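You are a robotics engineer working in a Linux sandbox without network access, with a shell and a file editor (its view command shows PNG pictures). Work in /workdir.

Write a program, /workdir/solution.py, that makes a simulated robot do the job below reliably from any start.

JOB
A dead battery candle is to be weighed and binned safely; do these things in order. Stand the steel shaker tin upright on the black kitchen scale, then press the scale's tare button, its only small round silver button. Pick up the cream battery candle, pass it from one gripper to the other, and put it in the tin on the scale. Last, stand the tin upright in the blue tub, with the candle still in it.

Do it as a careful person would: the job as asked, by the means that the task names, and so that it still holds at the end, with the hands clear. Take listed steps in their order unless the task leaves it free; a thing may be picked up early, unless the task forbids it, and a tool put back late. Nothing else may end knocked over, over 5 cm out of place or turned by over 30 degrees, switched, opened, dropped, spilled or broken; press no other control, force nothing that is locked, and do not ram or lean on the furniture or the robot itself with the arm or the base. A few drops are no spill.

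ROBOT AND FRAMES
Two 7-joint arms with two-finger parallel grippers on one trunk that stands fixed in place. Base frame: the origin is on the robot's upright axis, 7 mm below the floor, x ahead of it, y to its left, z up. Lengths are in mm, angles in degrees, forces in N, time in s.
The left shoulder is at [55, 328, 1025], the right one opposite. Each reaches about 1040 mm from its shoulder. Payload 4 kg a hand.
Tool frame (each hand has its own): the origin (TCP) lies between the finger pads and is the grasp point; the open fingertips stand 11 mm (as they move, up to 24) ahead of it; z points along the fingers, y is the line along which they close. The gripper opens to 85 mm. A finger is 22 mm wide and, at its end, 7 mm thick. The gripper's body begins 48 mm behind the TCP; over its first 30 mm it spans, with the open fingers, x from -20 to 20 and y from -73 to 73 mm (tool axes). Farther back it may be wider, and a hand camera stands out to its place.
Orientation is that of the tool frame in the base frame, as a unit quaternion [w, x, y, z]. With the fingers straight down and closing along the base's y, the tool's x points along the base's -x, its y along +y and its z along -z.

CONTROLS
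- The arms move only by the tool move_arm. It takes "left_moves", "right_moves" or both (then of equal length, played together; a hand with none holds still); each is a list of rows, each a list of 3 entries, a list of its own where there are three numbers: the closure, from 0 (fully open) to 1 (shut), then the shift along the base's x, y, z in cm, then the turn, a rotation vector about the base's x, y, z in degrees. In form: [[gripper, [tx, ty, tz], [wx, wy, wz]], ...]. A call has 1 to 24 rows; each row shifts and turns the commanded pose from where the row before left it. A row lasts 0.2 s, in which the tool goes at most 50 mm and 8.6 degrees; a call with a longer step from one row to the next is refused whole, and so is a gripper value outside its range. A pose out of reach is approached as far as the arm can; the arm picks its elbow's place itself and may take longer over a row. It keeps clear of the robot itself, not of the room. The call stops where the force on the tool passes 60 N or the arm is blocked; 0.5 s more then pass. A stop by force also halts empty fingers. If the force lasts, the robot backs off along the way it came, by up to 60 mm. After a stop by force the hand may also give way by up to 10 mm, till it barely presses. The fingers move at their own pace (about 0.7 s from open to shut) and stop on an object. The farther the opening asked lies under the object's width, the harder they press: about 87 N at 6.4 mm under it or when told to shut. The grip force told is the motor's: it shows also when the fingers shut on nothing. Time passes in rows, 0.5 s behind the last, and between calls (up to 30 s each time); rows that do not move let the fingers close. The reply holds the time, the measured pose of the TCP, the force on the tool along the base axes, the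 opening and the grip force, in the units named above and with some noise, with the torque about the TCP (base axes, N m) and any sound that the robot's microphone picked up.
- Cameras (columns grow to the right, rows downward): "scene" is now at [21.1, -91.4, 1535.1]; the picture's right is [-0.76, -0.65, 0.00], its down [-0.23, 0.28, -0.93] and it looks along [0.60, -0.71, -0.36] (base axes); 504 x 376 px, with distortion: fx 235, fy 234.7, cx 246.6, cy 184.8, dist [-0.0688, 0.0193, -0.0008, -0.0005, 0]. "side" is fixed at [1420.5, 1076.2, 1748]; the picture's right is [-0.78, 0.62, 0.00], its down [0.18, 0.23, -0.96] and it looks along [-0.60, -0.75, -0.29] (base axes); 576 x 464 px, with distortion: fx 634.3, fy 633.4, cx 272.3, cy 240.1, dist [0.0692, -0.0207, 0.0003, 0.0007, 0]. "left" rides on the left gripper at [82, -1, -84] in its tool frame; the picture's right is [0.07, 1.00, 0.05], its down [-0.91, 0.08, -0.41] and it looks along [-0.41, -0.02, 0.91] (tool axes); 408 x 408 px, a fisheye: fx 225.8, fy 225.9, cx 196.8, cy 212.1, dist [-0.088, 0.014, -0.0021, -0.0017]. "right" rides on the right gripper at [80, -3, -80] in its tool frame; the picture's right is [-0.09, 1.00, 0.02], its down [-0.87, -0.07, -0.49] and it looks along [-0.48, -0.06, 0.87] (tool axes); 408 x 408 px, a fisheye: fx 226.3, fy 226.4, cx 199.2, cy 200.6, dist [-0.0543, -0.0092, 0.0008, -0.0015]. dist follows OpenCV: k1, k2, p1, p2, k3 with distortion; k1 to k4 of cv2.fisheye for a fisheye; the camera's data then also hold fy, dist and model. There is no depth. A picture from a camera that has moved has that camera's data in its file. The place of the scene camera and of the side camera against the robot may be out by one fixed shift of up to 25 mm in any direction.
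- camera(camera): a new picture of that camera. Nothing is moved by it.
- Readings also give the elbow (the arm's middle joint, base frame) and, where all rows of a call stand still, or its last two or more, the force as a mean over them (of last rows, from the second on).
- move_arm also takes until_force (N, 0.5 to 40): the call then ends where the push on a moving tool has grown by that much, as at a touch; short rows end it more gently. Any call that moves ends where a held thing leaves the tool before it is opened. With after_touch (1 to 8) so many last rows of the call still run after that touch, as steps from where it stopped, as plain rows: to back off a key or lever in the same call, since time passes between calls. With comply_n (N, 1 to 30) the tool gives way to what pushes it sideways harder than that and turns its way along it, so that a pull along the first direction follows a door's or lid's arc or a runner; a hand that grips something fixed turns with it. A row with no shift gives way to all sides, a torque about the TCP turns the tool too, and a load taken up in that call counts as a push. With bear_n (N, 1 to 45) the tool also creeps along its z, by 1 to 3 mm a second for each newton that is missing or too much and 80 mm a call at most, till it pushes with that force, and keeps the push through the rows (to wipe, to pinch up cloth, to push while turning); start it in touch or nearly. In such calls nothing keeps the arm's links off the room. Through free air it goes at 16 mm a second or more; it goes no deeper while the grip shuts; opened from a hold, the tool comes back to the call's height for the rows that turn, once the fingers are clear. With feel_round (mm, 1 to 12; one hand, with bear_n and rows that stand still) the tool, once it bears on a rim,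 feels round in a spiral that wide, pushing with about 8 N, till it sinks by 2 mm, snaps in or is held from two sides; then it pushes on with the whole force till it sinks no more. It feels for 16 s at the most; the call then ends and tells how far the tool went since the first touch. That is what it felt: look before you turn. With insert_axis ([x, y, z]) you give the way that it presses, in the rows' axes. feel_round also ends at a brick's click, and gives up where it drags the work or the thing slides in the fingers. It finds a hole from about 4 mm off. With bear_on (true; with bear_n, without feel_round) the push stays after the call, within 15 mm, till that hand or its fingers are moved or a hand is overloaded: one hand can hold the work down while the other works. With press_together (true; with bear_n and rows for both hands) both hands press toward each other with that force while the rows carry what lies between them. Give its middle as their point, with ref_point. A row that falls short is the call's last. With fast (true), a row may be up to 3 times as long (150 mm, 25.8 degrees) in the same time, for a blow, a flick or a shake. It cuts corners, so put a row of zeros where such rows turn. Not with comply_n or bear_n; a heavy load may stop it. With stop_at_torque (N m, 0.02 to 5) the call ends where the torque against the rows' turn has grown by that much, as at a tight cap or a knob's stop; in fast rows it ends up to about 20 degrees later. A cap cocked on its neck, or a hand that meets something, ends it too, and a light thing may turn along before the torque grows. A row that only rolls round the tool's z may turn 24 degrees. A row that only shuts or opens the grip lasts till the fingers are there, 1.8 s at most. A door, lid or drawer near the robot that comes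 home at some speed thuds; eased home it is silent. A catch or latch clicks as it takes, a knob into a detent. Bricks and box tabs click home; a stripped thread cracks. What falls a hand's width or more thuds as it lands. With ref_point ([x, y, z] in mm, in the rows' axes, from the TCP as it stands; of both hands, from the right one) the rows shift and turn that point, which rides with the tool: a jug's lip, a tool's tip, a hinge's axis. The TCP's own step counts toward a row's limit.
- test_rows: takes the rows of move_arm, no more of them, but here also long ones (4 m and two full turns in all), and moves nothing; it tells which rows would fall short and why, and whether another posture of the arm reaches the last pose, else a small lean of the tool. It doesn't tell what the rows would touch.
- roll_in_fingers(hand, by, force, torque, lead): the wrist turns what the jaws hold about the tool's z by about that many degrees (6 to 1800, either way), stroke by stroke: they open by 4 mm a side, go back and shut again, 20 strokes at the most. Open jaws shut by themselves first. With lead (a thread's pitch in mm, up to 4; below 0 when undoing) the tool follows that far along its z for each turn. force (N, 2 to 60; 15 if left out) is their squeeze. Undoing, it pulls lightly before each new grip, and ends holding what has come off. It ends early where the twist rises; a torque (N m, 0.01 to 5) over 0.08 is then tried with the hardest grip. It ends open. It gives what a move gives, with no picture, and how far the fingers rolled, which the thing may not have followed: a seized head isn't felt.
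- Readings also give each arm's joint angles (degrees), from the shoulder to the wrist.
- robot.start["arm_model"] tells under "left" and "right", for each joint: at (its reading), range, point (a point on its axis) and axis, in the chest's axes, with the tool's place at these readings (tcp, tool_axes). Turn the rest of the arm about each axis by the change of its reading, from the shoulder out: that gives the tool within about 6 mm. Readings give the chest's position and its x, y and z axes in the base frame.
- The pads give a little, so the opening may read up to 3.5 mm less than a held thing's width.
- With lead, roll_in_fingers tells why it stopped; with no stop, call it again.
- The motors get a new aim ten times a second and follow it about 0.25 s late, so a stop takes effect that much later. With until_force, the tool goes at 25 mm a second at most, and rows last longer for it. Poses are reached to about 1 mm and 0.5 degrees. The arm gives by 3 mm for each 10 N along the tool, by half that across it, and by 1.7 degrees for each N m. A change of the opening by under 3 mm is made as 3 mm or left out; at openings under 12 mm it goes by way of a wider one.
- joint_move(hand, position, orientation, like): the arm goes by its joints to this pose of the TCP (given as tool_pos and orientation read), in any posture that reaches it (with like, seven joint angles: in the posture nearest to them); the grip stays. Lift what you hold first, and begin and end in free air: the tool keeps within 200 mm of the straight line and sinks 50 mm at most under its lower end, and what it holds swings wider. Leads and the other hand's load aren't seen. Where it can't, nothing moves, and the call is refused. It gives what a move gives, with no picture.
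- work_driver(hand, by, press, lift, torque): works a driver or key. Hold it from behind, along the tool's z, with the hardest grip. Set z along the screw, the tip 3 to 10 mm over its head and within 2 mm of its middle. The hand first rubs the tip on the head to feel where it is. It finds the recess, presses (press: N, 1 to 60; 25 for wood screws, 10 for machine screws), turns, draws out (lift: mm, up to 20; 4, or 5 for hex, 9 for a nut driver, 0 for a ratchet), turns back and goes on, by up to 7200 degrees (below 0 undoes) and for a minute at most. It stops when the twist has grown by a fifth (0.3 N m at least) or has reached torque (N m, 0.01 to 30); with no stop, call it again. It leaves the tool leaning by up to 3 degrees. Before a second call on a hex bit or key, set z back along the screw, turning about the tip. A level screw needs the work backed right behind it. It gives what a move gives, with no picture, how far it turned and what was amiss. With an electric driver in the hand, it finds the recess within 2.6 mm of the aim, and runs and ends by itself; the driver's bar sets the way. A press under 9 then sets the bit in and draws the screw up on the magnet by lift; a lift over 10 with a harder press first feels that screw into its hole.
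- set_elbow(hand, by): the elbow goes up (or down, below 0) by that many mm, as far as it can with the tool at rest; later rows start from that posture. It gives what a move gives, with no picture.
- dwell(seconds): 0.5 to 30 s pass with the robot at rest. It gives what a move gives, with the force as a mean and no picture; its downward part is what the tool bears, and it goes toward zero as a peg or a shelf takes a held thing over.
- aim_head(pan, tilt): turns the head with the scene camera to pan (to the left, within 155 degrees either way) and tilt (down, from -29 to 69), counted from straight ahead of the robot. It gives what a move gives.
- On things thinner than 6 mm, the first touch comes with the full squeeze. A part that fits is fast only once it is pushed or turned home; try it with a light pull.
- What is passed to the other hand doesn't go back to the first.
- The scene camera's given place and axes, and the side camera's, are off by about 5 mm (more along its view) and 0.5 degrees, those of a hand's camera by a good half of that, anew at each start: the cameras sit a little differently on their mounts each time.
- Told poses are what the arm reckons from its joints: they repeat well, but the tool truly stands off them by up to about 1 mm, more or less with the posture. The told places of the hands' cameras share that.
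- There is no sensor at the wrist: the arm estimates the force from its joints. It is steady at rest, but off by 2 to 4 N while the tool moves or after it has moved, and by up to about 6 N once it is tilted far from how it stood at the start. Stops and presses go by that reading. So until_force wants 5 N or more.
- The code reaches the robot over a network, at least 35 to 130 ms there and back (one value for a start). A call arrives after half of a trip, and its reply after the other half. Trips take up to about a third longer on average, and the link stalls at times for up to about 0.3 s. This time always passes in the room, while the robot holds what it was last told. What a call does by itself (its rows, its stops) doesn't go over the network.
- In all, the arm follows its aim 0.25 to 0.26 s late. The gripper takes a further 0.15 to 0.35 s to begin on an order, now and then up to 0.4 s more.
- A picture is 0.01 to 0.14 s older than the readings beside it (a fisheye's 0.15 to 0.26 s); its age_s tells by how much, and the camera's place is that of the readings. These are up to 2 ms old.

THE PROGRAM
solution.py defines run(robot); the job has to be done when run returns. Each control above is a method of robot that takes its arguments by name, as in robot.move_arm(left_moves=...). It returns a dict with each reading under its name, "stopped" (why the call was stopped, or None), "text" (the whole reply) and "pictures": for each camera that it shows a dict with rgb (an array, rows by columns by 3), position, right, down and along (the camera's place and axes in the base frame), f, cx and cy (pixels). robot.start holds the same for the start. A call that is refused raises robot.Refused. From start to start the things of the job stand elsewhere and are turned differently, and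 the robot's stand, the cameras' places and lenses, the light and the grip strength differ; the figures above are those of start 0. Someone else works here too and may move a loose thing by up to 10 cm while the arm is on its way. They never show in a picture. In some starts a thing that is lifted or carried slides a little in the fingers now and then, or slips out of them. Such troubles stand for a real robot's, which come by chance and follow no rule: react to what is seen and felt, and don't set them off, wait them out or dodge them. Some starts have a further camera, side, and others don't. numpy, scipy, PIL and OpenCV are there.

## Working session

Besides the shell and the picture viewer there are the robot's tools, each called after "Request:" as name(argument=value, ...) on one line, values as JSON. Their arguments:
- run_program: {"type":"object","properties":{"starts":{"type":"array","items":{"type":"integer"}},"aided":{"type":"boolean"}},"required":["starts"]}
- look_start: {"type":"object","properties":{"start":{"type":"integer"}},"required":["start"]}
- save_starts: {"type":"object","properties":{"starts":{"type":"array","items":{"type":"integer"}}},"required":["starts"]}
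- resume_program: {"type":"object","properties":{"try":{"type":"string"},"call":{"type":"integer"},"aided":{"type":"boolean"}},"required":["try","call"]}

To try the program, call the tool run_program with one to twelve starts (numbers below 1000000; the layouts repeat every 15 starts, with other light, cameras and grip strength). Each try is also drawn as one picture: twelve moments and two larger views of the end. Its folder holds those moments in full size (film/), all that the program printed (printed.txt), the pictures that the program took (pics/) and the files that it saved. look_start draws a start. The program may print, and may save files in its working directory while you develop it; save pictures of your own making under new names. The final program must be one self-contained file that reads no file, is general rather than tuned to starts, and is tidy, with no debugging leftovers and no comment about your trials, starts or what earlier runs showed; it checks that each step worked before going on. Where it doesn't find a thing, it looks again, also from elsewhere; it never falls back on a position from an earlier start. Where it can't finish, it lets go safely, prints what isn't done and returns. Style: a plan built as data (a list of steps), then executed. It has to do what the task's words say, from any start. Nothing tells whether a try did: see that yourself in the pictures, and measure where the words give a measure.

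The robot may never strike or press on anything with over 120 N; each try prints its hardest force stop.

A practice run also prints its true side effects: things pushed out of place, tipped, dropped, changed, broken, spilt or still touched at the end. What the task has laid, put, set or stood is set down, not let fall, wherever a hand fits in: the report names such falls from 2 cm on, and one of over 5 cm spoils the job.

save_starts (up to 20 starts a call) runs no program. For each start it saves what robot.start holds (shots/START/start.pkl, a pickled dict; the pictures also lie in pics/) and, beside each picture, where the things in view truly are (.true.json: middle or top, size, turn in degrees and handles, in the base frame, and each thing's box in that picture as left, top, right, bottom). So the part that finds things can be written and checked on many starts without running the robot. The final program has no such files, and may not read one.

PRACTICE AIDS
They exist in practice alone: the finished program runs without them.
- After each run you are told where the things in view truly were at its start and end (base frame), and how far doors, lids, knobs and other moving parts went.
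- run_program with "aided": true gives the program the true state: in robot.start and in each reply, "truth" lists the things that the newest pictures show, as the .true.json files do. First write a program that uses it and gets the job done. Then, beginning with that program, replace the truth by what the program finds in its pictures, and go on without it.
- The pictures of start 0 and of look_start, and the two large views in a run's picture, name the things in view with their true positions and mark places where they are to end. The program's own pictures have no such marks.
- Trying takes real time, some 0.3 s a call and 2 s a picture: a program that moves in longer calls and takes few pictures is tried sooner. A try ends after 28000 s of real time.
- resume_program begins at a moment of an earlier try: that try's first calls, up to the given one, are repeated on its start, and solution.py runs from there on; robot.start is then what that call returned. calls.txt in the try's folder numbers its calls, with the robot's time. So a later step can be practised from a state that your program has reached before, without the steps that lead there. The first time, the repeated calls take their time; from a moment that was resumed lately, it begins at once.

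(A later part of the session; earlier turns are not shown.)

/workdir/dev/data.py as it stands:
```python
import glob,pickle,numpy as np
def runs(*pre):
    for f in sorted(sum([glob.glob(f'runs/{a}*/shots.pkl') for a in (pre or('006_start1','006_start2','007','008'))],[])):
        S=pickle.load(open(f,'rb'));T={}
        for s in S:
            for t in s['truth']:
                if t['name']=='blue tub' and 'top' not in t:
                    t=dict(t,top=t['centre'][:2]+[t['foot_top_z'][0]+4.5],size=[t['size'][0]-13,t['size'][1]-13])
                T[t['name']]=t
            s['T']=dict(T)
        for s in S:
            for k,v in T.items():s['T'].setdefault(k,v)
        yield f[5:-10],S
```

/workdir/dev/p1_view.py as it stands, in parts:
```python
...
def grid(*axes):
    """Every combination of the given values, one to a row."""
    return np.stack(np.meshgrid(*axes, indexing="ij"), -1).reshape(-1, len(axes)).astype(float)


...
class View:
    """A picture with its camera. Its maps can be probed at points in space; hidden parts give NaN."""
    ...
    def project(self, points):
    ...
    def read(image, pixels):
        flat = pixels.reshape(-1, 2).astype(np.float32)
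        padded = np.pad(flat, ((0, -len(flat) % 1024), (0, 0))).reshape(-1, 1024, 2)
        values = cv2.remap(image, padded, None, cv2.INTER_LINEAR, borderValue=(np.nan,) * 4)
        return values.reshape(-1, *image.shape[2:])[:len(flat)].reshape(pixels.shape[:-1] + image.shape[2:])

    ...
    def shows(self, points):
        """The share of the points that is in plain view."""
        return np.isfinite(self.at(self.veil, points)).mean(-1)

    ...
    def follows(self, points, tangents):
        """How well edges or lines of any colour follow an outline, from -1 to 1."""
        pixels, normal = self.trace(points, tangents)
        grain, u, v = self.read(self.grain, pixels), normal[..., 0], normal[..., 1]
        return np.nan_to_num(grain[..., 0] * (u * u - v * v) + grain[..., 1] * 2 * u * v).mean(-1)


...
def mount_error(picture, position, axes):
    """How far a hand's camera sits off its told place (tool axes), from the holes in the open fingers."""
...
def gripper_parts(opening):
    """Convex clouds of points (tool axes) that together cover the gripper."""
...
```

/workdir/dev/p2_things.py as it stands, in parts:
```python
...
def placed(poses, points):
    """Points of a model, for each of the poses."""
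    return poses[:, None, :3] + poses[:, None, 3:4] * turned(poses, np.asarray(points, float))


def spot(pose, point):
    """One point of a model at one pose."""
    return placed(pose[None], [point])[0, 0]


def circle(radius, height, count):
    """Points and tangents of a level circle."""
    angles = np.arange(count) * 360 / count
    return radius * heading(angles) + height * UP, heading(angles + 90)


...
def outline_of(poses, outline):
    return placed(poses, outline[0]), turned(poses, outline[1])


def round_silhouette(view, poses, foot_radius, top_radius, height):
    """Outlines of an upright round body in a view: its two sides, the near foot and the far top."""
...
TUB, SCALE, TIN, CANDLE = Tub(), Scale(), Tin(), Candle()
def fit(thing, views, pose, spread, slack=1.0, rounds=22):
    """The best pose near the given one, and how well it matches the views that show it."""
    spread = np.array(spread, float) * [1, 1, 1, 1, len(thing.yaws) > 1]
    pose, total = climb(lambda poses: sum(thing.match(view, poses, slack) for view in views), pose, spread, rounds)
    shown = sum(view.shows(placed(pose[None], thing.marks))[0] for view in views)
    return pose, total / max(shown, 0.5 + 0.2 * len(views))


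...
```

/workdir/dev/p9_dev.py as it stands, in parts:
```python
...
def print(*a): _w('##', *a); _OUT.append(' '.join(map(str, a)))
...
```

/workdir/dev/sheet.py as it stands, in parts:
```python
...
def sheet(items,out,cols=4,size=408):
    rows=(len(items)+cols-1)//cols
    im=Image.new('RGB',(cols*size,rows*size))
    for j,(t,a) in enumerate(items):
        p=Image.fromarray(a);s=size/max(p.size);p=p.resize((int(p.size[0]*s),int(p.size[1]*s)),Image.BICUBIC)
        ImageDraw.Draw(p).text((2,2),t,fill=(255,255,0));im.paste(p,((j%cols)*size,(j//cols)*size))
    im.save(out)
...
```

```bash
cd /workdir; cat dev/tv.py; cat dev/sheet.py; grep -n -B12 -A25 'held thing left' runs/010_start36/log.txt | cut -c1-260
```

```text
import sys,os,pickle,time;sys.path.insert(0,'dev')
from data import runs
from sheet import sheet
for f in('p1_view','p2_things'):
    if os.path.exists(f'dev/{f}.py'):exec(compile(open(f'dev/{f}.py').read(),f'dev/{f}.py','exec'))
np.set_printoptions(precision=2,suppress=True,linewidth=170)
def pose(s,h): return np.array(s['read'][h+'_tool_pos']),Rotation.from_quat(s['read'][h+'_orientation'],scalar_first=True).as_matrix()
try:CAL=pickle.load(open('/tmp/cal3.pkl','rb'))
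except Exception:CAL={}
def load(*pre):
    for n,S in runs(*pre):
        for h in('left','right'):
            if (n,h) not in CAL:
                s=next(s for s in S if s['cam']==h);CAL[n,h]=mount_error(s['pic'],*pose(s,h));pickle.dump(CAL,open('/tmp/cal3.pkl','wb'))
        for s in S:s['run']=n
        yield n,S
def V(s):
    if 'V' not in s:
        h=s['cam']
        if h in('left','right'):
            p,R=pose(s,h);s['V']=View(s['pic'],R@CAL[s['run'],h],[p+q@R.T for q in gripper_parts(s['read'][h+'_opening'])],true(s,'tin')[:3]+110*UP if s['tag'][:3] in('tin','car','aft') else true(s,'candle')[:3]+35*UP if s['tag'][:3] in('can','mee') else None)
        else:s['V']=View(s['pic'])
    return s['V']
def sel(S,*tags,cam=None): return [s for s in S if s['tag'] in tags and cam in(None,s['cam'])]
def true(s,k):
    T=s['T'];sc=T['kitchen scale'];size=sc['size'][1]/220
    if k=='scale':return np.array([*sc['centre'][:2],sc['foot_top_z'][0],size,sc['yaw']])
    if k=='tub':t=T['blue tub'];return np.array([*t['top'][:2],sc['foot_top_z'][0],size,t['yaw']])
    t=T[{'tin':'small shaker tin','candle':'battery candle'}[k]];return np.array([*t['centre'][:2],t['foot_top_z'][0],size,0])
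def draw(v,pts=(),gam=.7,crop=None,z=2):
    im=(255*(v.picture['rgb']/255.)**gam).astype(np.uint8);im[np.isnan(v.veil),1]=110
    im=cv2.resize(im,None,fx=z,fy=z,interpolation=cv2.INTER_CUBIC)
    for P,c in zip(pts,((0,255,0),(255,0,255),(0,255,255),(255,255,0))):
        for u in v.project(np.array(P,float).reshape(-1,3)):cv2.circle(im,tuple(int(a) for a in np.clip((u+.5)*z,-9,9999)),1,c,-1)
    if crop is not None:
        P,r=crop;u=v.project(np.array([P],float))[0];r=int(r*v.picture['f']/np.linalg.norm(P-v.eye)*z)
        im=cv2.getRectSubPix(im,(2*r,2*r),tuple(float(a) for a in np.clip(u*z,0,np.array(im.shape[1::-1])-1)))
    return im
import sys,pickle,glob
from PIL import Image,ImageDraw
def sheet(items,out,cols=4,size=408):
    rows=(len(items)+cols-1)//cols
    im=Image.new('RGB',(cols*size,rows*size))
    for j,(t,a) in enumerate(items):
        p=Image.fromarray(a);s=size/max(p.size);p=p.resize((int(p.size[0]*s),int(p.size[1]*s)),Image.BICUBIC)
        ImageDraw.Draw(p).text((2,2),t,fill=(255,255,0));im.paste(p,((j%cols)*size,(j//cols)*size))
    im.save(out)
if __name__=='__main__':
    S=pickle.load(open(glob.glob(f'runs/{sys.argv[1]}*/shots.pkl')[0],'rb'))
    idx=eval(sys.argv[2]);cols=int(sys.argv[3]) if len(sys.argv)>3 else 4;size=int(sys.argv[4]) if len(sys.argv)>4 else 408
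    sheet([(f"{i} {S[i]['tag']}",S[i]['pic']['rgb']) for i in idx],'v/s.png',cols,size)
36-39 stand_tin/reach_for/travel r 63.1 [817.5, -359.0, 1291.2] q [-1, 22, 0, 68, -1, 23, 1] F [0.3, -2.0, 1.5] op 85.3  
37-40 stand_tin/reach_for/move/glide r 64.4 [832.4, -359.7, 1204.8] q [-2, 25, 0, 78, -1, 8, 1] F [-0.5, -2.6, 2.5] op 85.3  
38-42 PIC 13 right stand_tin/reach_for/look tin[911, -362, 1153]/0 dle[950, 386, 1126]/0 ale[974, -97, 1093]/0
39-SEE confirm tin pic 13 [ 913.8 -362.6 1082.1] err [ 2.8 -0.6 -0.9  0.1  0. ] q 0.68 1.7
40-43 stand_tin/reach_for/move/glide r 66.5 [868.5, -360.0, 1192.6] q [-2, 31, 0, 72, -1, 9, 1] F [0.7, -3.0, 3.2] op 85.3  
41-45 PIC 14 right stand_tin/reach_for/look tin[911, -362, 1153]/0 dle[950, 386, 1126]/0 ale[974, -97, 1093]/0
42-SEE confirm tin pic 14 [ 912.8 -362.8 1082.1] err [ 1.8 -0.8 -0.9  0.1  0. ] q 0.71 1.0
43-46 stand_tin/reach_for/move/glide r 70.2 [912.4, -362.3, 1174.6] q [-2, 38, 0, 62, -2, 12, 1] F [-0.4, -2.5, 2.5] op 85.3  
44-48 PIC 15 right stand_tin/reach_for/look tin[912, -362, 1153]/0 dle[950, 386, 1126]/0 ale[974, -97, 1093]/0
45-SEE confirm tin pic 15 [ 913.5 -362.9 1082.1] err [ 1.5 -0.9 -0.9  0.1  0. ] q 0.42 0.7
46-49 stand_tin/reach_for/move/glide r 72.1 [913.6, -363.3, 1173.5] q [-1, 38, 1, 63, -1, 11, 1] F [-0.1, -2.8, 3.0] op 85.3  
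47-51 stand_tin/clasp/grip r 74.7 [913.5, -362.8, 1173.5] q [-1, 38, 1, 63, -1, 11, 0] F [0.4, -2.9, 2.9] op 74.8  
48:53 stand_tin/carry/move/glide r 77.5 [913.2, -361.9, 1215.3] q [-1, 37, 1, 57, -1, 18, 1] F [0.3, -2.4, 2.4] op 54.0 stopped in row 5 (right hand): the held thing left the tool; the commanded pose is now the measured one ['stopped in row 5 (right hand): the
49:## Trying to stand the tin on the scale: the right arm was stopped: stopped in row 5 (right hand): the held thing left the tool; the commanded pose is now the measured one
50-54 let_go_safely/grip l 79.1 [525.3, 98.3, 1381.9] q [25, -3, 0, 70, 0, 57, 0] F [2.3, -1.4, 1.9] op 85.3  
51-56 let_go_safely/carry/move/glide r 80.9 [913.2, -363.1, 1215.0] q [-1, 37, 2, 57, -1, 17, 0] F [-0.7, -2.2, 3.7] op 0.0  
52-## While letting go: the tin has left the right hand
53-57 stand_tin/stand_back/travel l 81.7 [525.2, 98.2, 1382.0] q [25, -3, 0, 70, 0, 57, 0] F [2.3, -1.4, 1.9] op 85.3  
54-58 stand_tin/locate/inspect/rise/move/glide r 83.0 [862.0, -360.7, 1241.1] q [0, 29, 2, 67, -1, 16, 0] F [0.2, -2.8, 1.7] op 0.0  
55-60 stand_tin/locate/inspect/rise/move/glide r 85.0 [862.3, -360.7, 1289.7] q [0, 28, 2, 58, -1, 25, 0] F [0.6, -2.6, 2.0] op 0.0  
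56-62 stand_tin/locate/inspect/travel r 89.3 [807.8, -225.3, 1290.8] q [8, 38, 0, 21, 0, 74, 0] F [0.6, -1.0, 2.2] op 0.0  
57-64 PIC 16 right stand_tin/locate/inspect/look tin[1036, -377, 1120]/86 dle[950, 386, 1126]/0 ale[974, -97, 1093]/0
58-65 stand_tin/locate/inspect/travel r 91.8 [753.9, -32.2, 1289.7] q [23, 38, 0, 21, 1, 74, 0] F [1.5, -1.1, -0.1] op 0.0  
59-67 PIC 17 right stand_tin/locate/inspect/look tin[1036, -377, 1120]/86 dle[950, 386, 1126]/0 ale[974, -97, 1093]/0
60-SEE seek scale pic 17 [ 883.2  -80.2 1081.7] err [-0.5 -0.2 -1.3  0.1 -0.2] q 0.60 True
61-68 stand_tin/locate/inspect/travel r 95.7 [773.5, -460.7, 1291.1] q [-10, 24, 0, 51, 0, 51, 0] F [0.2, -1.3, 2.6] op 0.0  
62-70 PIC 18 right stand_tin/locate/inspect/look tin[1036, -377, 1120]/86 dle[950, 386, 1126]/0 ale[974, -97, 1093]/0
63-71 stand_tin/locate/inspect/travel r 98.4 [781.6, -255.6, 1291.4] q [5, 24, 0, 51, 0, 51, 0] F [0.5, -2.4, 2.0] op 0.0  
64-73 PIC 19 right stand_tin/locate/inspect/look tin[1036, -377, 1120]/86 dle[950, 386, 1126]/0 ale[974, -97, 1093]/0
65-SEE seek tin pic 19 [ 868.6 -515.2 1071.6] err [-167.4 -138.2   -0.4    0.1   86. ] q 0.16 False
66-74 stand_tin/locate/inspect/travel r 102.8 [715.9, -355.5, 1297.9] q [-1, 8, 1, 84, -1, 21, 1] F [0.6, -2.5, 1.7] op 0.0  
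67-76 PIC 20 right stand_tin/locate/inspect/look tin[1036, -377, 1120]/86 dle[950, 386, 1126]/0 ale[974, -97, 1093]/0
68-SEE seek tin pic 20 [ 863.  -515.4 1078.7] err [-173.  -138.4    6.7    0.1   86. ] q 0.11 False
69-77 stand_tin/locate/survey/stand_back/travel r 106.8 [539.8, -530.8, 1381.5] q [-23, -2, 0, 70, 0, 58, 0] F [-0.5, -1.8, 3.3] op 0.0  
70-78 stand_tin/locate/survey/grip r 108.8 [539.7, -530.9, 1381.3] q [-23, -2, 0, 70, 0, 58, 0] F [-0.2, -1.8, 3.4] op 85.3  
71-80 PIC 21 right stand_tin/locate/survey/look tin[1036, -377, 1120]/86 dle[950, 386, 1126]/0 ale[974, -97, 1093]/0
72-81 stand_tin/locate/survey/stand_back/travel l 111.2 [555.4, 171.8, 1381.9] q [21, -3, 3, 71, 0, 57, 0] F [0.3, -0.3, 1.1] op 85.3  
73-83 PIC 22 left stand_tin/locate/survey/look tin[1036, -377, 1120]/86 dle[950, 386, 1126]/0 ale[974, -97, 1093]/0
74-84 stand_tin/locate/survey/stand_back/travel r 115.0 [578.3, -281.9, 1381.8] q [3, -2, -1, 70, 0, 58, 0] F [0.4, -2.2, 2.8] op 85.3  
```

```bash
cd /workdir; sed -n 48,58p runs/010_start36/calls.txt | cut -c1-220; cp solution.py /tmp/sol_keep.py
cat > solution.py <<'E'
def run(robot):
    s=robot.start
    print(s['t'], s['right_tool_pos'], s['right_opening'], s['stopped'], [l for l in s['text'].split('\n') if 'heard' in l])
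    for c in ('right','left','right'):
        r=robot.camera(camera=c)
        print([(t['name'],t['centre'],t['tilt']) for t in r['truth'] if 'shaker' in t['name']])
    r=robot.dwell(seconds=1); print(r['t'],r['right_opening'],[l for l in r['text'].split('\n') if 'heard' in l])
    r=robot.camera(camera='right')
    print([t for t in r['truth'] if 'shaker' in t['name']])
E
```

```text
48 71.3 s camera
49 72.1 s move_arm
50 73.2 s dwell
51 74.7 s move_arm
52 75.7 s dwell
53 77.5 s move_arm
54 79.1 s move_arm
55 80.2 s dwell
56 80.9 s move_arm
57 81.7 s joint_move
58 83.0 s move_arm
```

Request:
resume_program(try="010_start36", call=53, aided=true)

```text
start 36: the program ran to its end; ended at 79 s after 5 calls; force stops 0; side effects: bar tin tipped; bar tin was dropped, not set down; picture: runs/011_start36/film.png
truly, at the start (base frame, mm): small shaker tin middle [911.0, -362.0, 1153.0], turned -53.0 degrees; kitchen scale pan top [993.0, -100.0, 1103.0], turned -100.0 degrees; kitchen scale tare button middle [873.0, -138.0, 1104.0], slid to -0.0 (shut 0.0, open 2.0); battery candle middle [950.0, 386.0, 1126.0], turned -92.0 degrees
truly, at the end (base frame, mm): small shaker tin middle [1036.0, -377.0, 1120.0], turned 22.0 degrees; kitchen scale pan top [993.0, -100.0, 1103.0], turned -100.0 degrees; kitchen scale tare button middle [873.0, -138.0, 1104.0], slid to -0.0 (shut 0.0, open 2.0); battery candle middle [950.0, 386.0, 1126.0], turned -92.0 degrees; blue tub top [930.0, -603.0, 1088.0], turned 9.0 degrees; blue tub middle [930.0, -603.0, 1121.0], turned 9.0 degrees; syrup bottle middle [1206.0, -363.0, 1217.0], turned -38.0 degrees; kitchen scale middle [974.0, -97.0, 1093.0], turned -100.0 degrees; syrup bottle middle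 [1082.0, -610.0, 1217.0], turned -107.0 degrees; syrup bottle middle [1198.0, -464.0, 1217.0], turned -2.0 degrees; bitters bottle middle [1143.0, -157.0, 1163.0], turned -59.0 degrees; syrup bottle middle [1250.0, -574.0, 1217.0], turned -49.0 degrees; bitters bottle middle [1174.0, -49.0, 1163.0], turned -72.0 degrees; bitters bottle middle [1231.0, -90.0, 1163.0], turned -65.0 degrees; syrup bottle middle [1056.0, -777.0, 1217.0], turned -28.0 degrees; syrup bottle middle [1211.0, -688.0, 1217.0], turned -64.0 degrees
truly, parts that move: kitchen scale tare button slides from 0 (shut) to 2 (open) mm: -0 at the start, -0 to -0 on the way, -0 at the end; first candle button slides from 0 (shut) to 3 (open) mm: -0 at the start, -0 to -0 on the way, -0 at the end
77.5 [913.2, -362.1, 1215.2] 54.0 stopped in row 5 (right hand): the held thing left the tool; the commanded pose is now the measured one []
[('small shaker tin', [1033.0, -362.0, 1121.0], 86)]
[('small shaker tin', [1034.0, -363.0, 1121.0], 86)]
[('small shaker tin', [1034.0, -365.0, 1120.0], 85)]
79.2 0.0 []
[{'name': 'small shaker tin', 'centre': [1036.0, -377.0, 1120.0], 'size': [83.0, 83.0, 139.0], 'yaw': 22.0, 'tilt': 86, 'foot_top_z': [1072.0, 1167.0]}]
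```

```bash
cd /workdir; cat > solution.py <<'E'
def run(robot):
    s=robot.start
    for i in range(9):
        r=robot.camera(camera='right')
        print([(t['centre'],t['tilt']) for t in r['truth'] if 'shaker' in t['name']])
        r=robot.move_arm(right_moves=[[1,[0,0,0.35],[0,0,0]]]*2); print(r['t'],r['right_tool_pos'],r['right_opening'],r['right_grasp_force'],r['right_contact_force'],r['stopped'],[l for l in r['text'].split('\n') if 'heard' in l])
        if r['stopped']:break
    r=robot.camera(camera='right')
    print([(t['centre'],t['tilt']) for t in r['truth'] if 'shaker' in t['name']])
E
```

```text
(no output)
```

Request:
resume_program(try="010_start36", call=52, aided=true)

```text
start 36: the program ran to its end; ended at 80 s after 9 calls; force stops 0; side effects: bar tin tipped; bar tin was dropped, not set down; picture: runs/012_start36/film.png
truly, at the start (base frame, mm): small shaker tin middle [911.0, -362.0, 1153.0], turned -53.0 degrees; kitchen scale pan top [993.0, -100.0, 1103.0], turned -100.0 degrees; kitchen scale tare button middle [873.0, -138.0, 1104.0], slid to -0.0 (shut 0.0, open 2.0); battery candle middle [950.0, 386.0, 1126.0], turned -92.0 degrees
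truly, at the end (base frame, mm): small shaker tin middle [1073.0, -408.0, 1120.0], turned 51.0 degrees; kitchen scale pan top [993.0, -100.0, 1103.0], turned -100.0 degrees; kitchen scale tare button middle [873.0, -138.0, 1104.0], slid to -0.0 (shut 0.0, open 2.0); battery candle middle [950.0, 386.0, 1126.0], turned -92.0 degrees; blue tub top [930.0, -603.0, 1088.0], turned 9.0 degrees; blue tub middle [930.0, -603.0, 1121.0], turned 9.0 degrees; kitchen scale middle [974.0, -97.0, 1093.0], turned -100.0 degrees; syrup bottle middle [1207.0, -363.0, 1217.0], turned -38.0 degrees; syrup bottle middle [1082.0, -610.0, 1217.0], turned -107.0 degrees; syrup bottle middle [1198.0, -464.0, 1217.0], turned -2.0 degrees; bitters bottle middle [1143.0, -157.0, 1163.0], turned -59.0 degrees; syrup bottle middle [1250.0, -574.0, 1217.0], turned -49.0 degrees; bitters bottle middle [1174.0, -49.0, 1163.0], turned -72.0 degrees; bitters bottle middle [1231.0, -90.0, 1163.0], turned -65.0 degrees; syrup bottle middle [1056.0, -777.0, 1217.0], turned -28.0 degrees; syrup bottle middle [1211.0, -688.0, 1217.0], turned -64.0 degrees
truly, parts that move: kitchen scale tare button slides from 0 (shut) to 2 (open) mm: -0 at the start, -0 to -0 on the way, -0 at the end; first candle button slides from 0 (shut) to 3 (open) mm: -0 at the start, -0 to -0 on the way, -0 at the end
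[([913.0, -362.0, 1153.0], 1)]
76.8 [913.6, -362.7, 1180.4] 74.8 54.5 [-0.3, -2.8, 0.4] None []
[([913.0, -362.0, 1160.0], 1)]
77.7 [914.0, -362.8, 1187.5] 74.8 54.3 [0.5, -3.2, 1.5] None []
[([913.0, -362.0, 1167.0], 1)]
78.7 [914.3, -362.7, 1194.2] 74.8 54.7 [0.3, -1.4, 1.3] None []
[([913.0, -362.0, 1174.0], 1)]
80.4 [913.8, -362.5, 1202.2] 22.7 1.7 [1.0, -2.6, 2.4] stopped in row 2 (right hand): the held thing left the tool; the commanded pose is now the measured one []
[([1073.0, -407.0, 1120.0], 86)]
```

```bash
cd /workdir; cat > solution.py <<'E'
def run(robot):
    s=robot.start; c=1-72.5/85
    def say(r): print(r['t'],r['right_tool_pos'],r['right_opening'],r['right_grasp_force'],r['right_contact_force'],r['stopped'],[l for l in r['text'].split('\n') if 'heard' in l])
    def see():
        r=robot.camera(camera='right'); print([(t['centre'],t['tilt']) for t in r['truth'] if 'shaker' in t['name']])
    say(robot.move_arm(right_moves=[[c,[0,0,0],[0,0,0]]]*2)); say(robot.dwell(seconds=.5));see()
    for i in range(2):
        r=robot.move_arm(right_moves=[[c,[0,0,0.84],[0,0,0]]]*5); say(r); see()
        if r['stopped']:break
    say(robot.dwell(seconds=1));see()
E
```

```text
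(no output)
```

Request:
resume_program(try="010_start36", call=50, aided=true)

```text
start 36: the program ran to its end; ended at 81 s after 9 calls; force stops 0; side effects: bar tin is still touched; picture: runs/013_start36/film.png
truly, at the start (base frame, mm): small shaker tin middle [911.0, -362.0, 1153.0], turned -53.0 degrees; kitchen scale pan top [993.0, -100.0, 1103.0], turned -100.0 degrees; kitchen scale tare button middle [873.0, -138.0, 1104.0], slid to -0.0 (shut 0.0, open 2.0); battery candle middle [950.0, 386.0, 1126.0], turned -92.0 degrees
truly, at the end (base frame, mm): small shaker tin middle [936.0, -363.0, 1229.0], turned -52.0 degrees; kitchen scale pan top [993.0, -100.0, 1103.0], turned -100.0 degrees; kitchen scale tare button middle [873.0, -138.0, 1104.0], slid to -0.0 (shut 0.0, open 2.0); battery candle middle [950.0, 386.0, 1126.0], turned -92.0 degrees; blue tub top [930.0, -603.0, 1088.0], turned 9.0 degrees; blue tub middle [930.0, -603.0, 1121.0], turned 9.0 degrees; syrup bottle middle [1206.0, -363.0, 1217.0], turned -38.0 degrees; syrup bottle middle [1082.0, -610.0, 1217.0], turned -107.0 degrees; syrup bottle middle [1198.0, -464.0, 1217.0], turned -2.0 degrees; kitchen scale middle [974.0, -97.0, 1093.0], turned -100.0 degrees; bitters bottle middle [1143.0, -157.0, 1163.0], turned -59.0 degrees; syrup bottle middle [1250.0, -574.0, 1217.0], turned -49.0 degrees; bitters bottle middle [1174.0, -49.0, 1163.0], turned -72.0 degrees; bitters bottle middle [1231.0, -90.0, 1163.0], turned -65.0 degrees; syrup bottle middle [1056.0, -777.0, 1217.0], turned -28.0 degrees; syrup bottle middle [1211.0, -688.0, 1217.0], turned -64.0 degrees
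truly, parts that move: kitchen scale tare button slides from 0 (shut) to 2 (open) mm: -0 at the start, -0 to -0 on the way, -0 at the end; first candle button slides from 0 (shut) to 3 (open) mm: -0 at the start, -0 to -0 on the way, -0 at the end
74.5 [913.6, -363.0, 1173.7] 75.6 16.7 [0.1, -3.0, 2.9] None []
75.5 [913.6, -363.0, 1173.7] 75.6 16.5 [-0.1, -3.0, 2.8] None []
[([913.0, -363.0, 1153.0], 0)]
77.8 [913.4, -363.0, 1215.4] 78.8 30.3 [0.0, -2.4, 1.0] None []
[([935.0, -363.0, 1187.0], 30)]
79.6 [913.8, -362.5, 1257.0] 78.8 29.5 [-0.2, -1.0, 1.3] None []
[([936.0, -363.0, 1229.0], 30)]
81.2 [913.6, -362.4, 1257.2] 78.8 30.2 [-0.1, -1.0, 1.1] None []
[([936.0, -363.0, 1229.0], 30)]
```

```bash
cd /workdir; cp /tmp/sol_keep.py solution.py; cat dev/data.py; cat > dev/tv.py <<'E'
import sys,os,pickle,time,glob;sys.path.insert(0,'dev')
from sheet import sheet
for f in('p1_view','p2_things'):
    exec(compile(open(f'dev/{f}.py').read(),f'dev/{f}.py','exec'))
np.set_printoptions(precision=2,suppress=True,linewidth=170)
def pose(s,h): return np.array(s['read'][h+'_tool_pos']),Rotation.from_quat(s['read'][h+'_orientation'],scalar_first=True).as_matrix()
try:CAL=pickle.load(open('/tmp/cal4.pkl','rb'))
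except Exception:CAL={}
def load(*pre):
    for d in sorted(sum((glob.glob(f'runs/{p}*/shots.pkl') for p in pre),[])):
        n=d.split('/')[1];S=pickle.load(open(d,'rb'));T={}
        for s in S[::-1]:T.update({t['name']:t for t in s['truth']})
        for i,s in enumerate(S):
            T.update({t['name']:t for t in s['truth']});s['T']=dict(T);s['run']=n;s['i']=i
        for h in('left','right'):
            if (n,h) not in CAL:
                s=next(s for s in S if s['cam']==h);CAL[n,h]=mount_error(s['pic'],*pose(s,h));pickle.dump(CAL,open('/tmp/cal4.pkl','wb'))
        yield n,S
def V(s,subject=None,masked=True):
    h=s['cam']
    if h not in('left','right'):return View(s['pic'])
    p,R=pose(s,h)
    return View(s['pic'],R@CAL[s['run'],h],[p+q@R.T for q in gripper_parts(min(85,s['read'][h+'_opening']))] if masked else (),subject)
def sel(S,*tags,cam=None): return [s for s in S if s['tag'] in tags and cam in(None,s['cam'])]
def true(s,k):
    T=s['T'];sc=T['kitchen scale'];size=sc['size'][1]/220
    if k is SCALE:
        x=np.array([*sc['centre'][:2],sc['foot_top_z'][0],size,sc['yaw'],0]);x[:3]=spot(x,[-1,-86,0]);return x
    if k is TUB:t=T['blue tub'];return np.array([*t.get('top',t.get('centre'))[:2],sc['foot_top_z'][0],size,t['yaw'],0])
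    t=T['small shaker tin' if k is TIN else 'battery candle'];return np.array([*t['centre'][:2],t['foot_top_z'][0],size,0,0])
def draw(v,pts=(),gam=.7,crop=None,z=2):
    im=(255*(v.picture['rgb']/255.)**gam).astype(np.uint8);im[np.isnan(v.veil),1]=110
    im=cv2.resize(im,None,fx=z,fy=z,interpolation=cv2.INTER_CUBIC)
    for P,c in zip(pts,((0,255,0),(255,0,255),(0,255,255),(255,255,0))):
        for u in v.project(np.array(P,float).reshape(-1,3)):cv2.circle(im,tuple(int(a) for a in np.clip((u+.5)*z,-9,9999)),z//2+1,c,-1)
    if crop is not None:
        P,r=crop;u=v.project(np.array([P],float))[0];r=int(r*v.picture['f']/np.linalg.norm(P-v.eye)*z)
        im=cv2.getRectSubPix(im,(2*r,2*r),tuple(float(a) for a in np.clip(u*z,0,np.array(im.shape[1::-1])-1)))
    return im
E
cat > /tmp/a.py <<'E'
exec(open('dev/tv.py').read())
it=[]
for n,S in load('010_start30','010_start32','010_start41','010_start33'):
    L=sel(S,'stand_tin/reach_for/look')
    for s in (L[2],L[5]):
        t=true(s,TIN);v=V(s,spot(t,TIN.focus),False)
        p,q=fit(TIN,[v],t[:5],[2,2,3,0,0])
        rim=outline_of(p[None],TIN.RIM);sides=round_silhouette(v,p[None],27.5,38,130)[0]
        print(n,s['i'],p-t[:5],round(q,2),v.follows(*rim),v.follows(*sides),v.shows(rim[0]))
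        it.append((f"{n} {s['i']}",draw(v,[rim[0],sides[0]])))
sheet(it,'v/s.png',4,380)
E
export OMP_NUM_THREADS=1; python /tmp/a.py
```

```text
import glob,pickle,numpy as np
def runs(*pre):
    for f in sorted(sum([glob.glob(f'runs/{a}*/shots.pkl') for a in (pre or('006_start1','006_start2','007','008'))],[])):
        S=pickle.load(open(f,'rb'));T={}
        for s in S:
            for t in s['truth']:
                if t['name']=='blue tub' and 'top' not in t:
                    t=dict(t,top=t['centre'][:2]+[t['foot_top_z'][0]+4.5],size=[t['size'][0]-13,t['size'][1]-13])
                T[t['name']]=t
            s['T']=dict(T)
        for s in S:
            for k,v in T.items():s['T'].setdefault(k,v)
        yield f[5:-10],S
010_start30 15 [-0.48 -2.21 -0.35  0.    0.  ] 0.42 [0.8] [-0.73] [1.]
010_start30 42 [ 0.01 -1.47 -0.15  0.    0.  ] 0.38 [0.75] [-0.62] [1.]
010_start32 15 [ 1.77 -0.21 -0.47  0.    0.  ] 0.44 [0.82] [-0.73] [1.]
010_start32 22 [ 1.32 -0.31 -0.41  0.    0.  ] 0.44 [0.83] [-0.74] [1.]
010_start33 15 [ 5.03  0.39 -4.13 -0.    0.  ] 0.5 [0.71] [0.56] [1.]
010_start33 42 [ 1.33 -0.51 -1.85 -0.    0.  ] 0.41 [0.75] [-0.46] [1.]
010_start41 15 [ 0.93 -0.99 -1.18  0.    0.  ] 0.46 [0.82] [-0.7] [1.]
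010_start41 22 [ 1.07 -1.01 -1.07  0.    0.  ] 0.46 [0.82] [-0.73] [1.]
```

View /workdir/v/s.png

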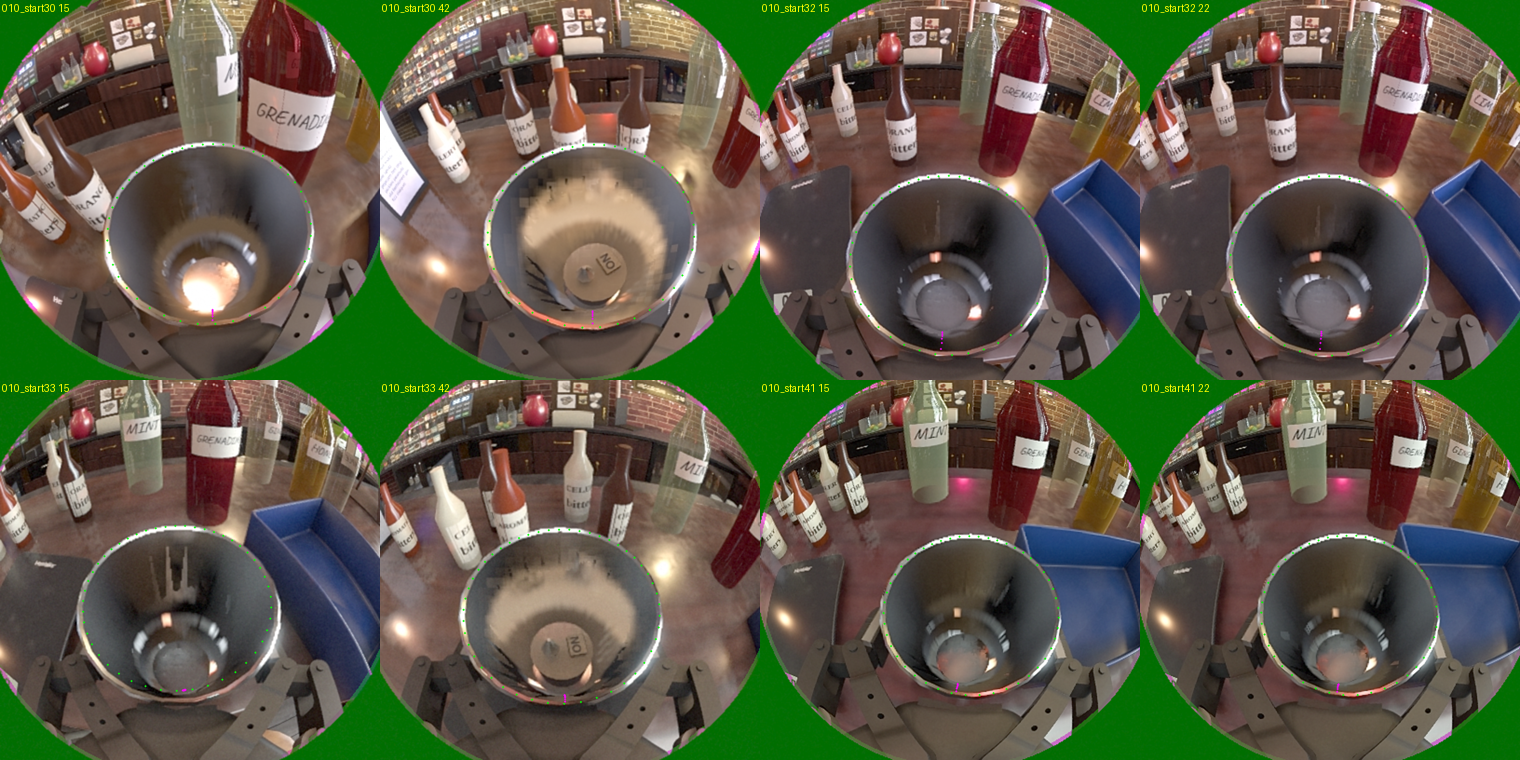

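```bash
cd /workdir; cat > /tmp/a.py <<'E'
exec(open('dev/tv.py').read())
rows=[]
def rect(s):
    t=true(s,SCALE)[:5];v=V(s);p,q=fit(SCALE,[v],t,[2,2,0,0,1])
    P=placed(p[None],grid(np.arange(20,-20,-.5),np.arange(-45,45,.5),[18])[:,[1,0,2]])[0]
    u=v.project(P).reshape(80,180,2).astype(np.float32)
    im=cv2.remap(s['pic']['rgb'],u,None,cv2.INTER_CUBIC);cv2.putText(im,f"{s['run'][9:]} {s['i']}",(0,9),0,.35,(0,255,0));return im
for n,S in load('010','009'):
    A=sel(S,'press_tare/look');B=sel(S,'put_candle_in_tin/look');C=sel(S,'press_tare/locate/inspect/look');D=sel(S,'stand_tin/locate/inspect/look')
    if not B:continue
    D=[d for d in D if d['i']>B[0]['i']][2:4]
    rows.append(np.hstack([rect(s) for s in C[:2]+A[-2:]+[B[0],B[-1]]+D]))
from PIL import Image
Image.fromarray(np.vstack(rows)).save('v/s.png')
E
export OMP_NUM_THREADS=1; python /tmp/a.py
```

```text
(no output)
```

View /workdir/v/s.png

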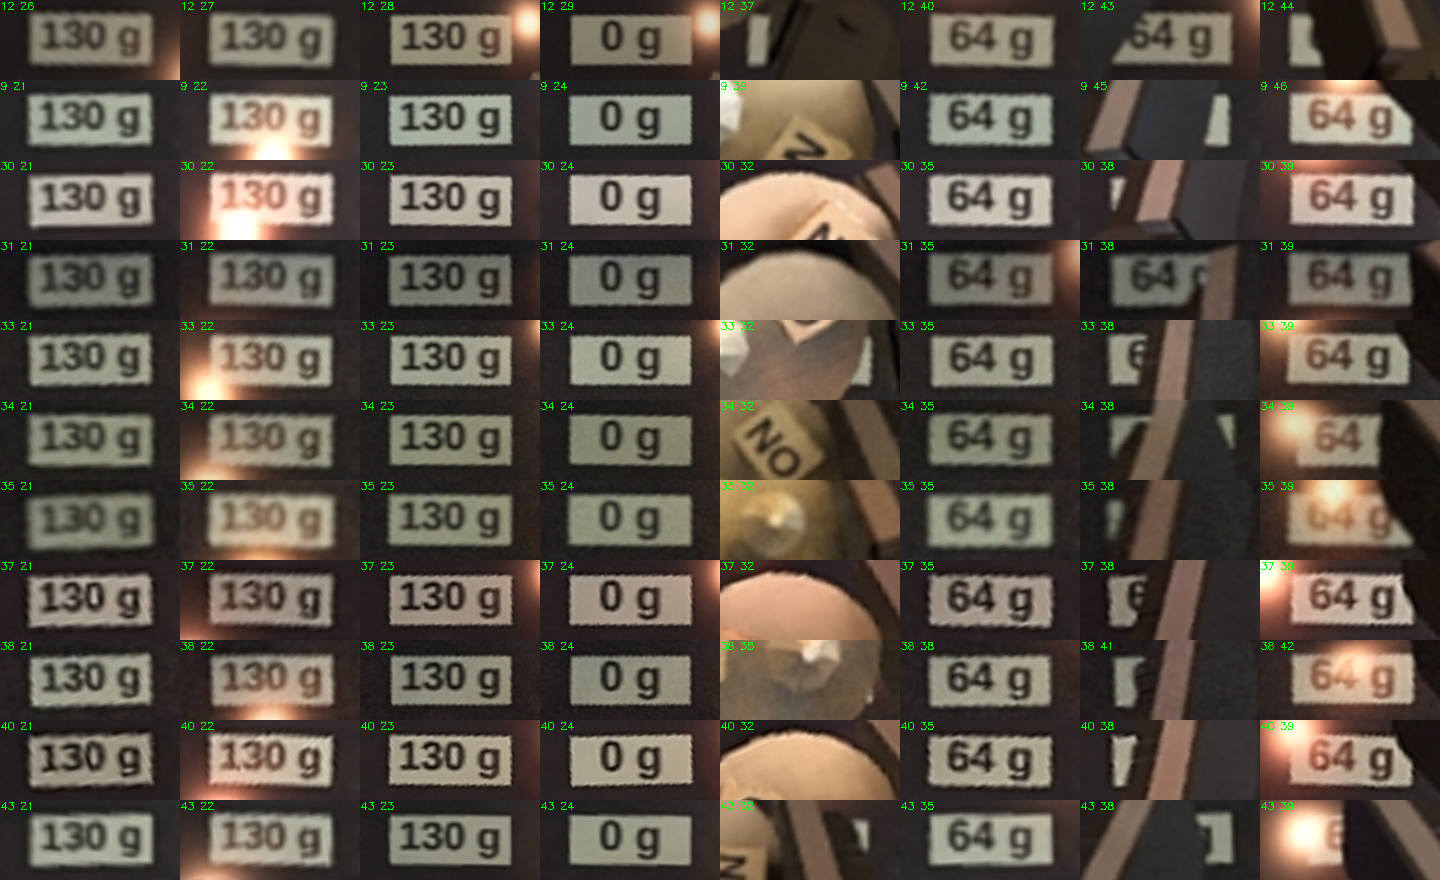

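```bash
cd /workdir; cat > /tmp/a.py <<'E'
exec(open('dev/tv.py').read())
it=[]
for n,S in load('010_start31','010_start35','010_start43'):
    B=sel(S,'put_candle_in_tin/look');L=sel(S,'stand_tin/look')
    for s in B[1:3]+L[1:3]+L[-2:]: it.append((f"{n} {s['i']}",draw(V(s,None,False),z=1)))
sheet(it,'v/s.png',6,270)
E
export OMP_NUM_THREADS=1; python /tmp/a.py
```

```text
(no output)
```

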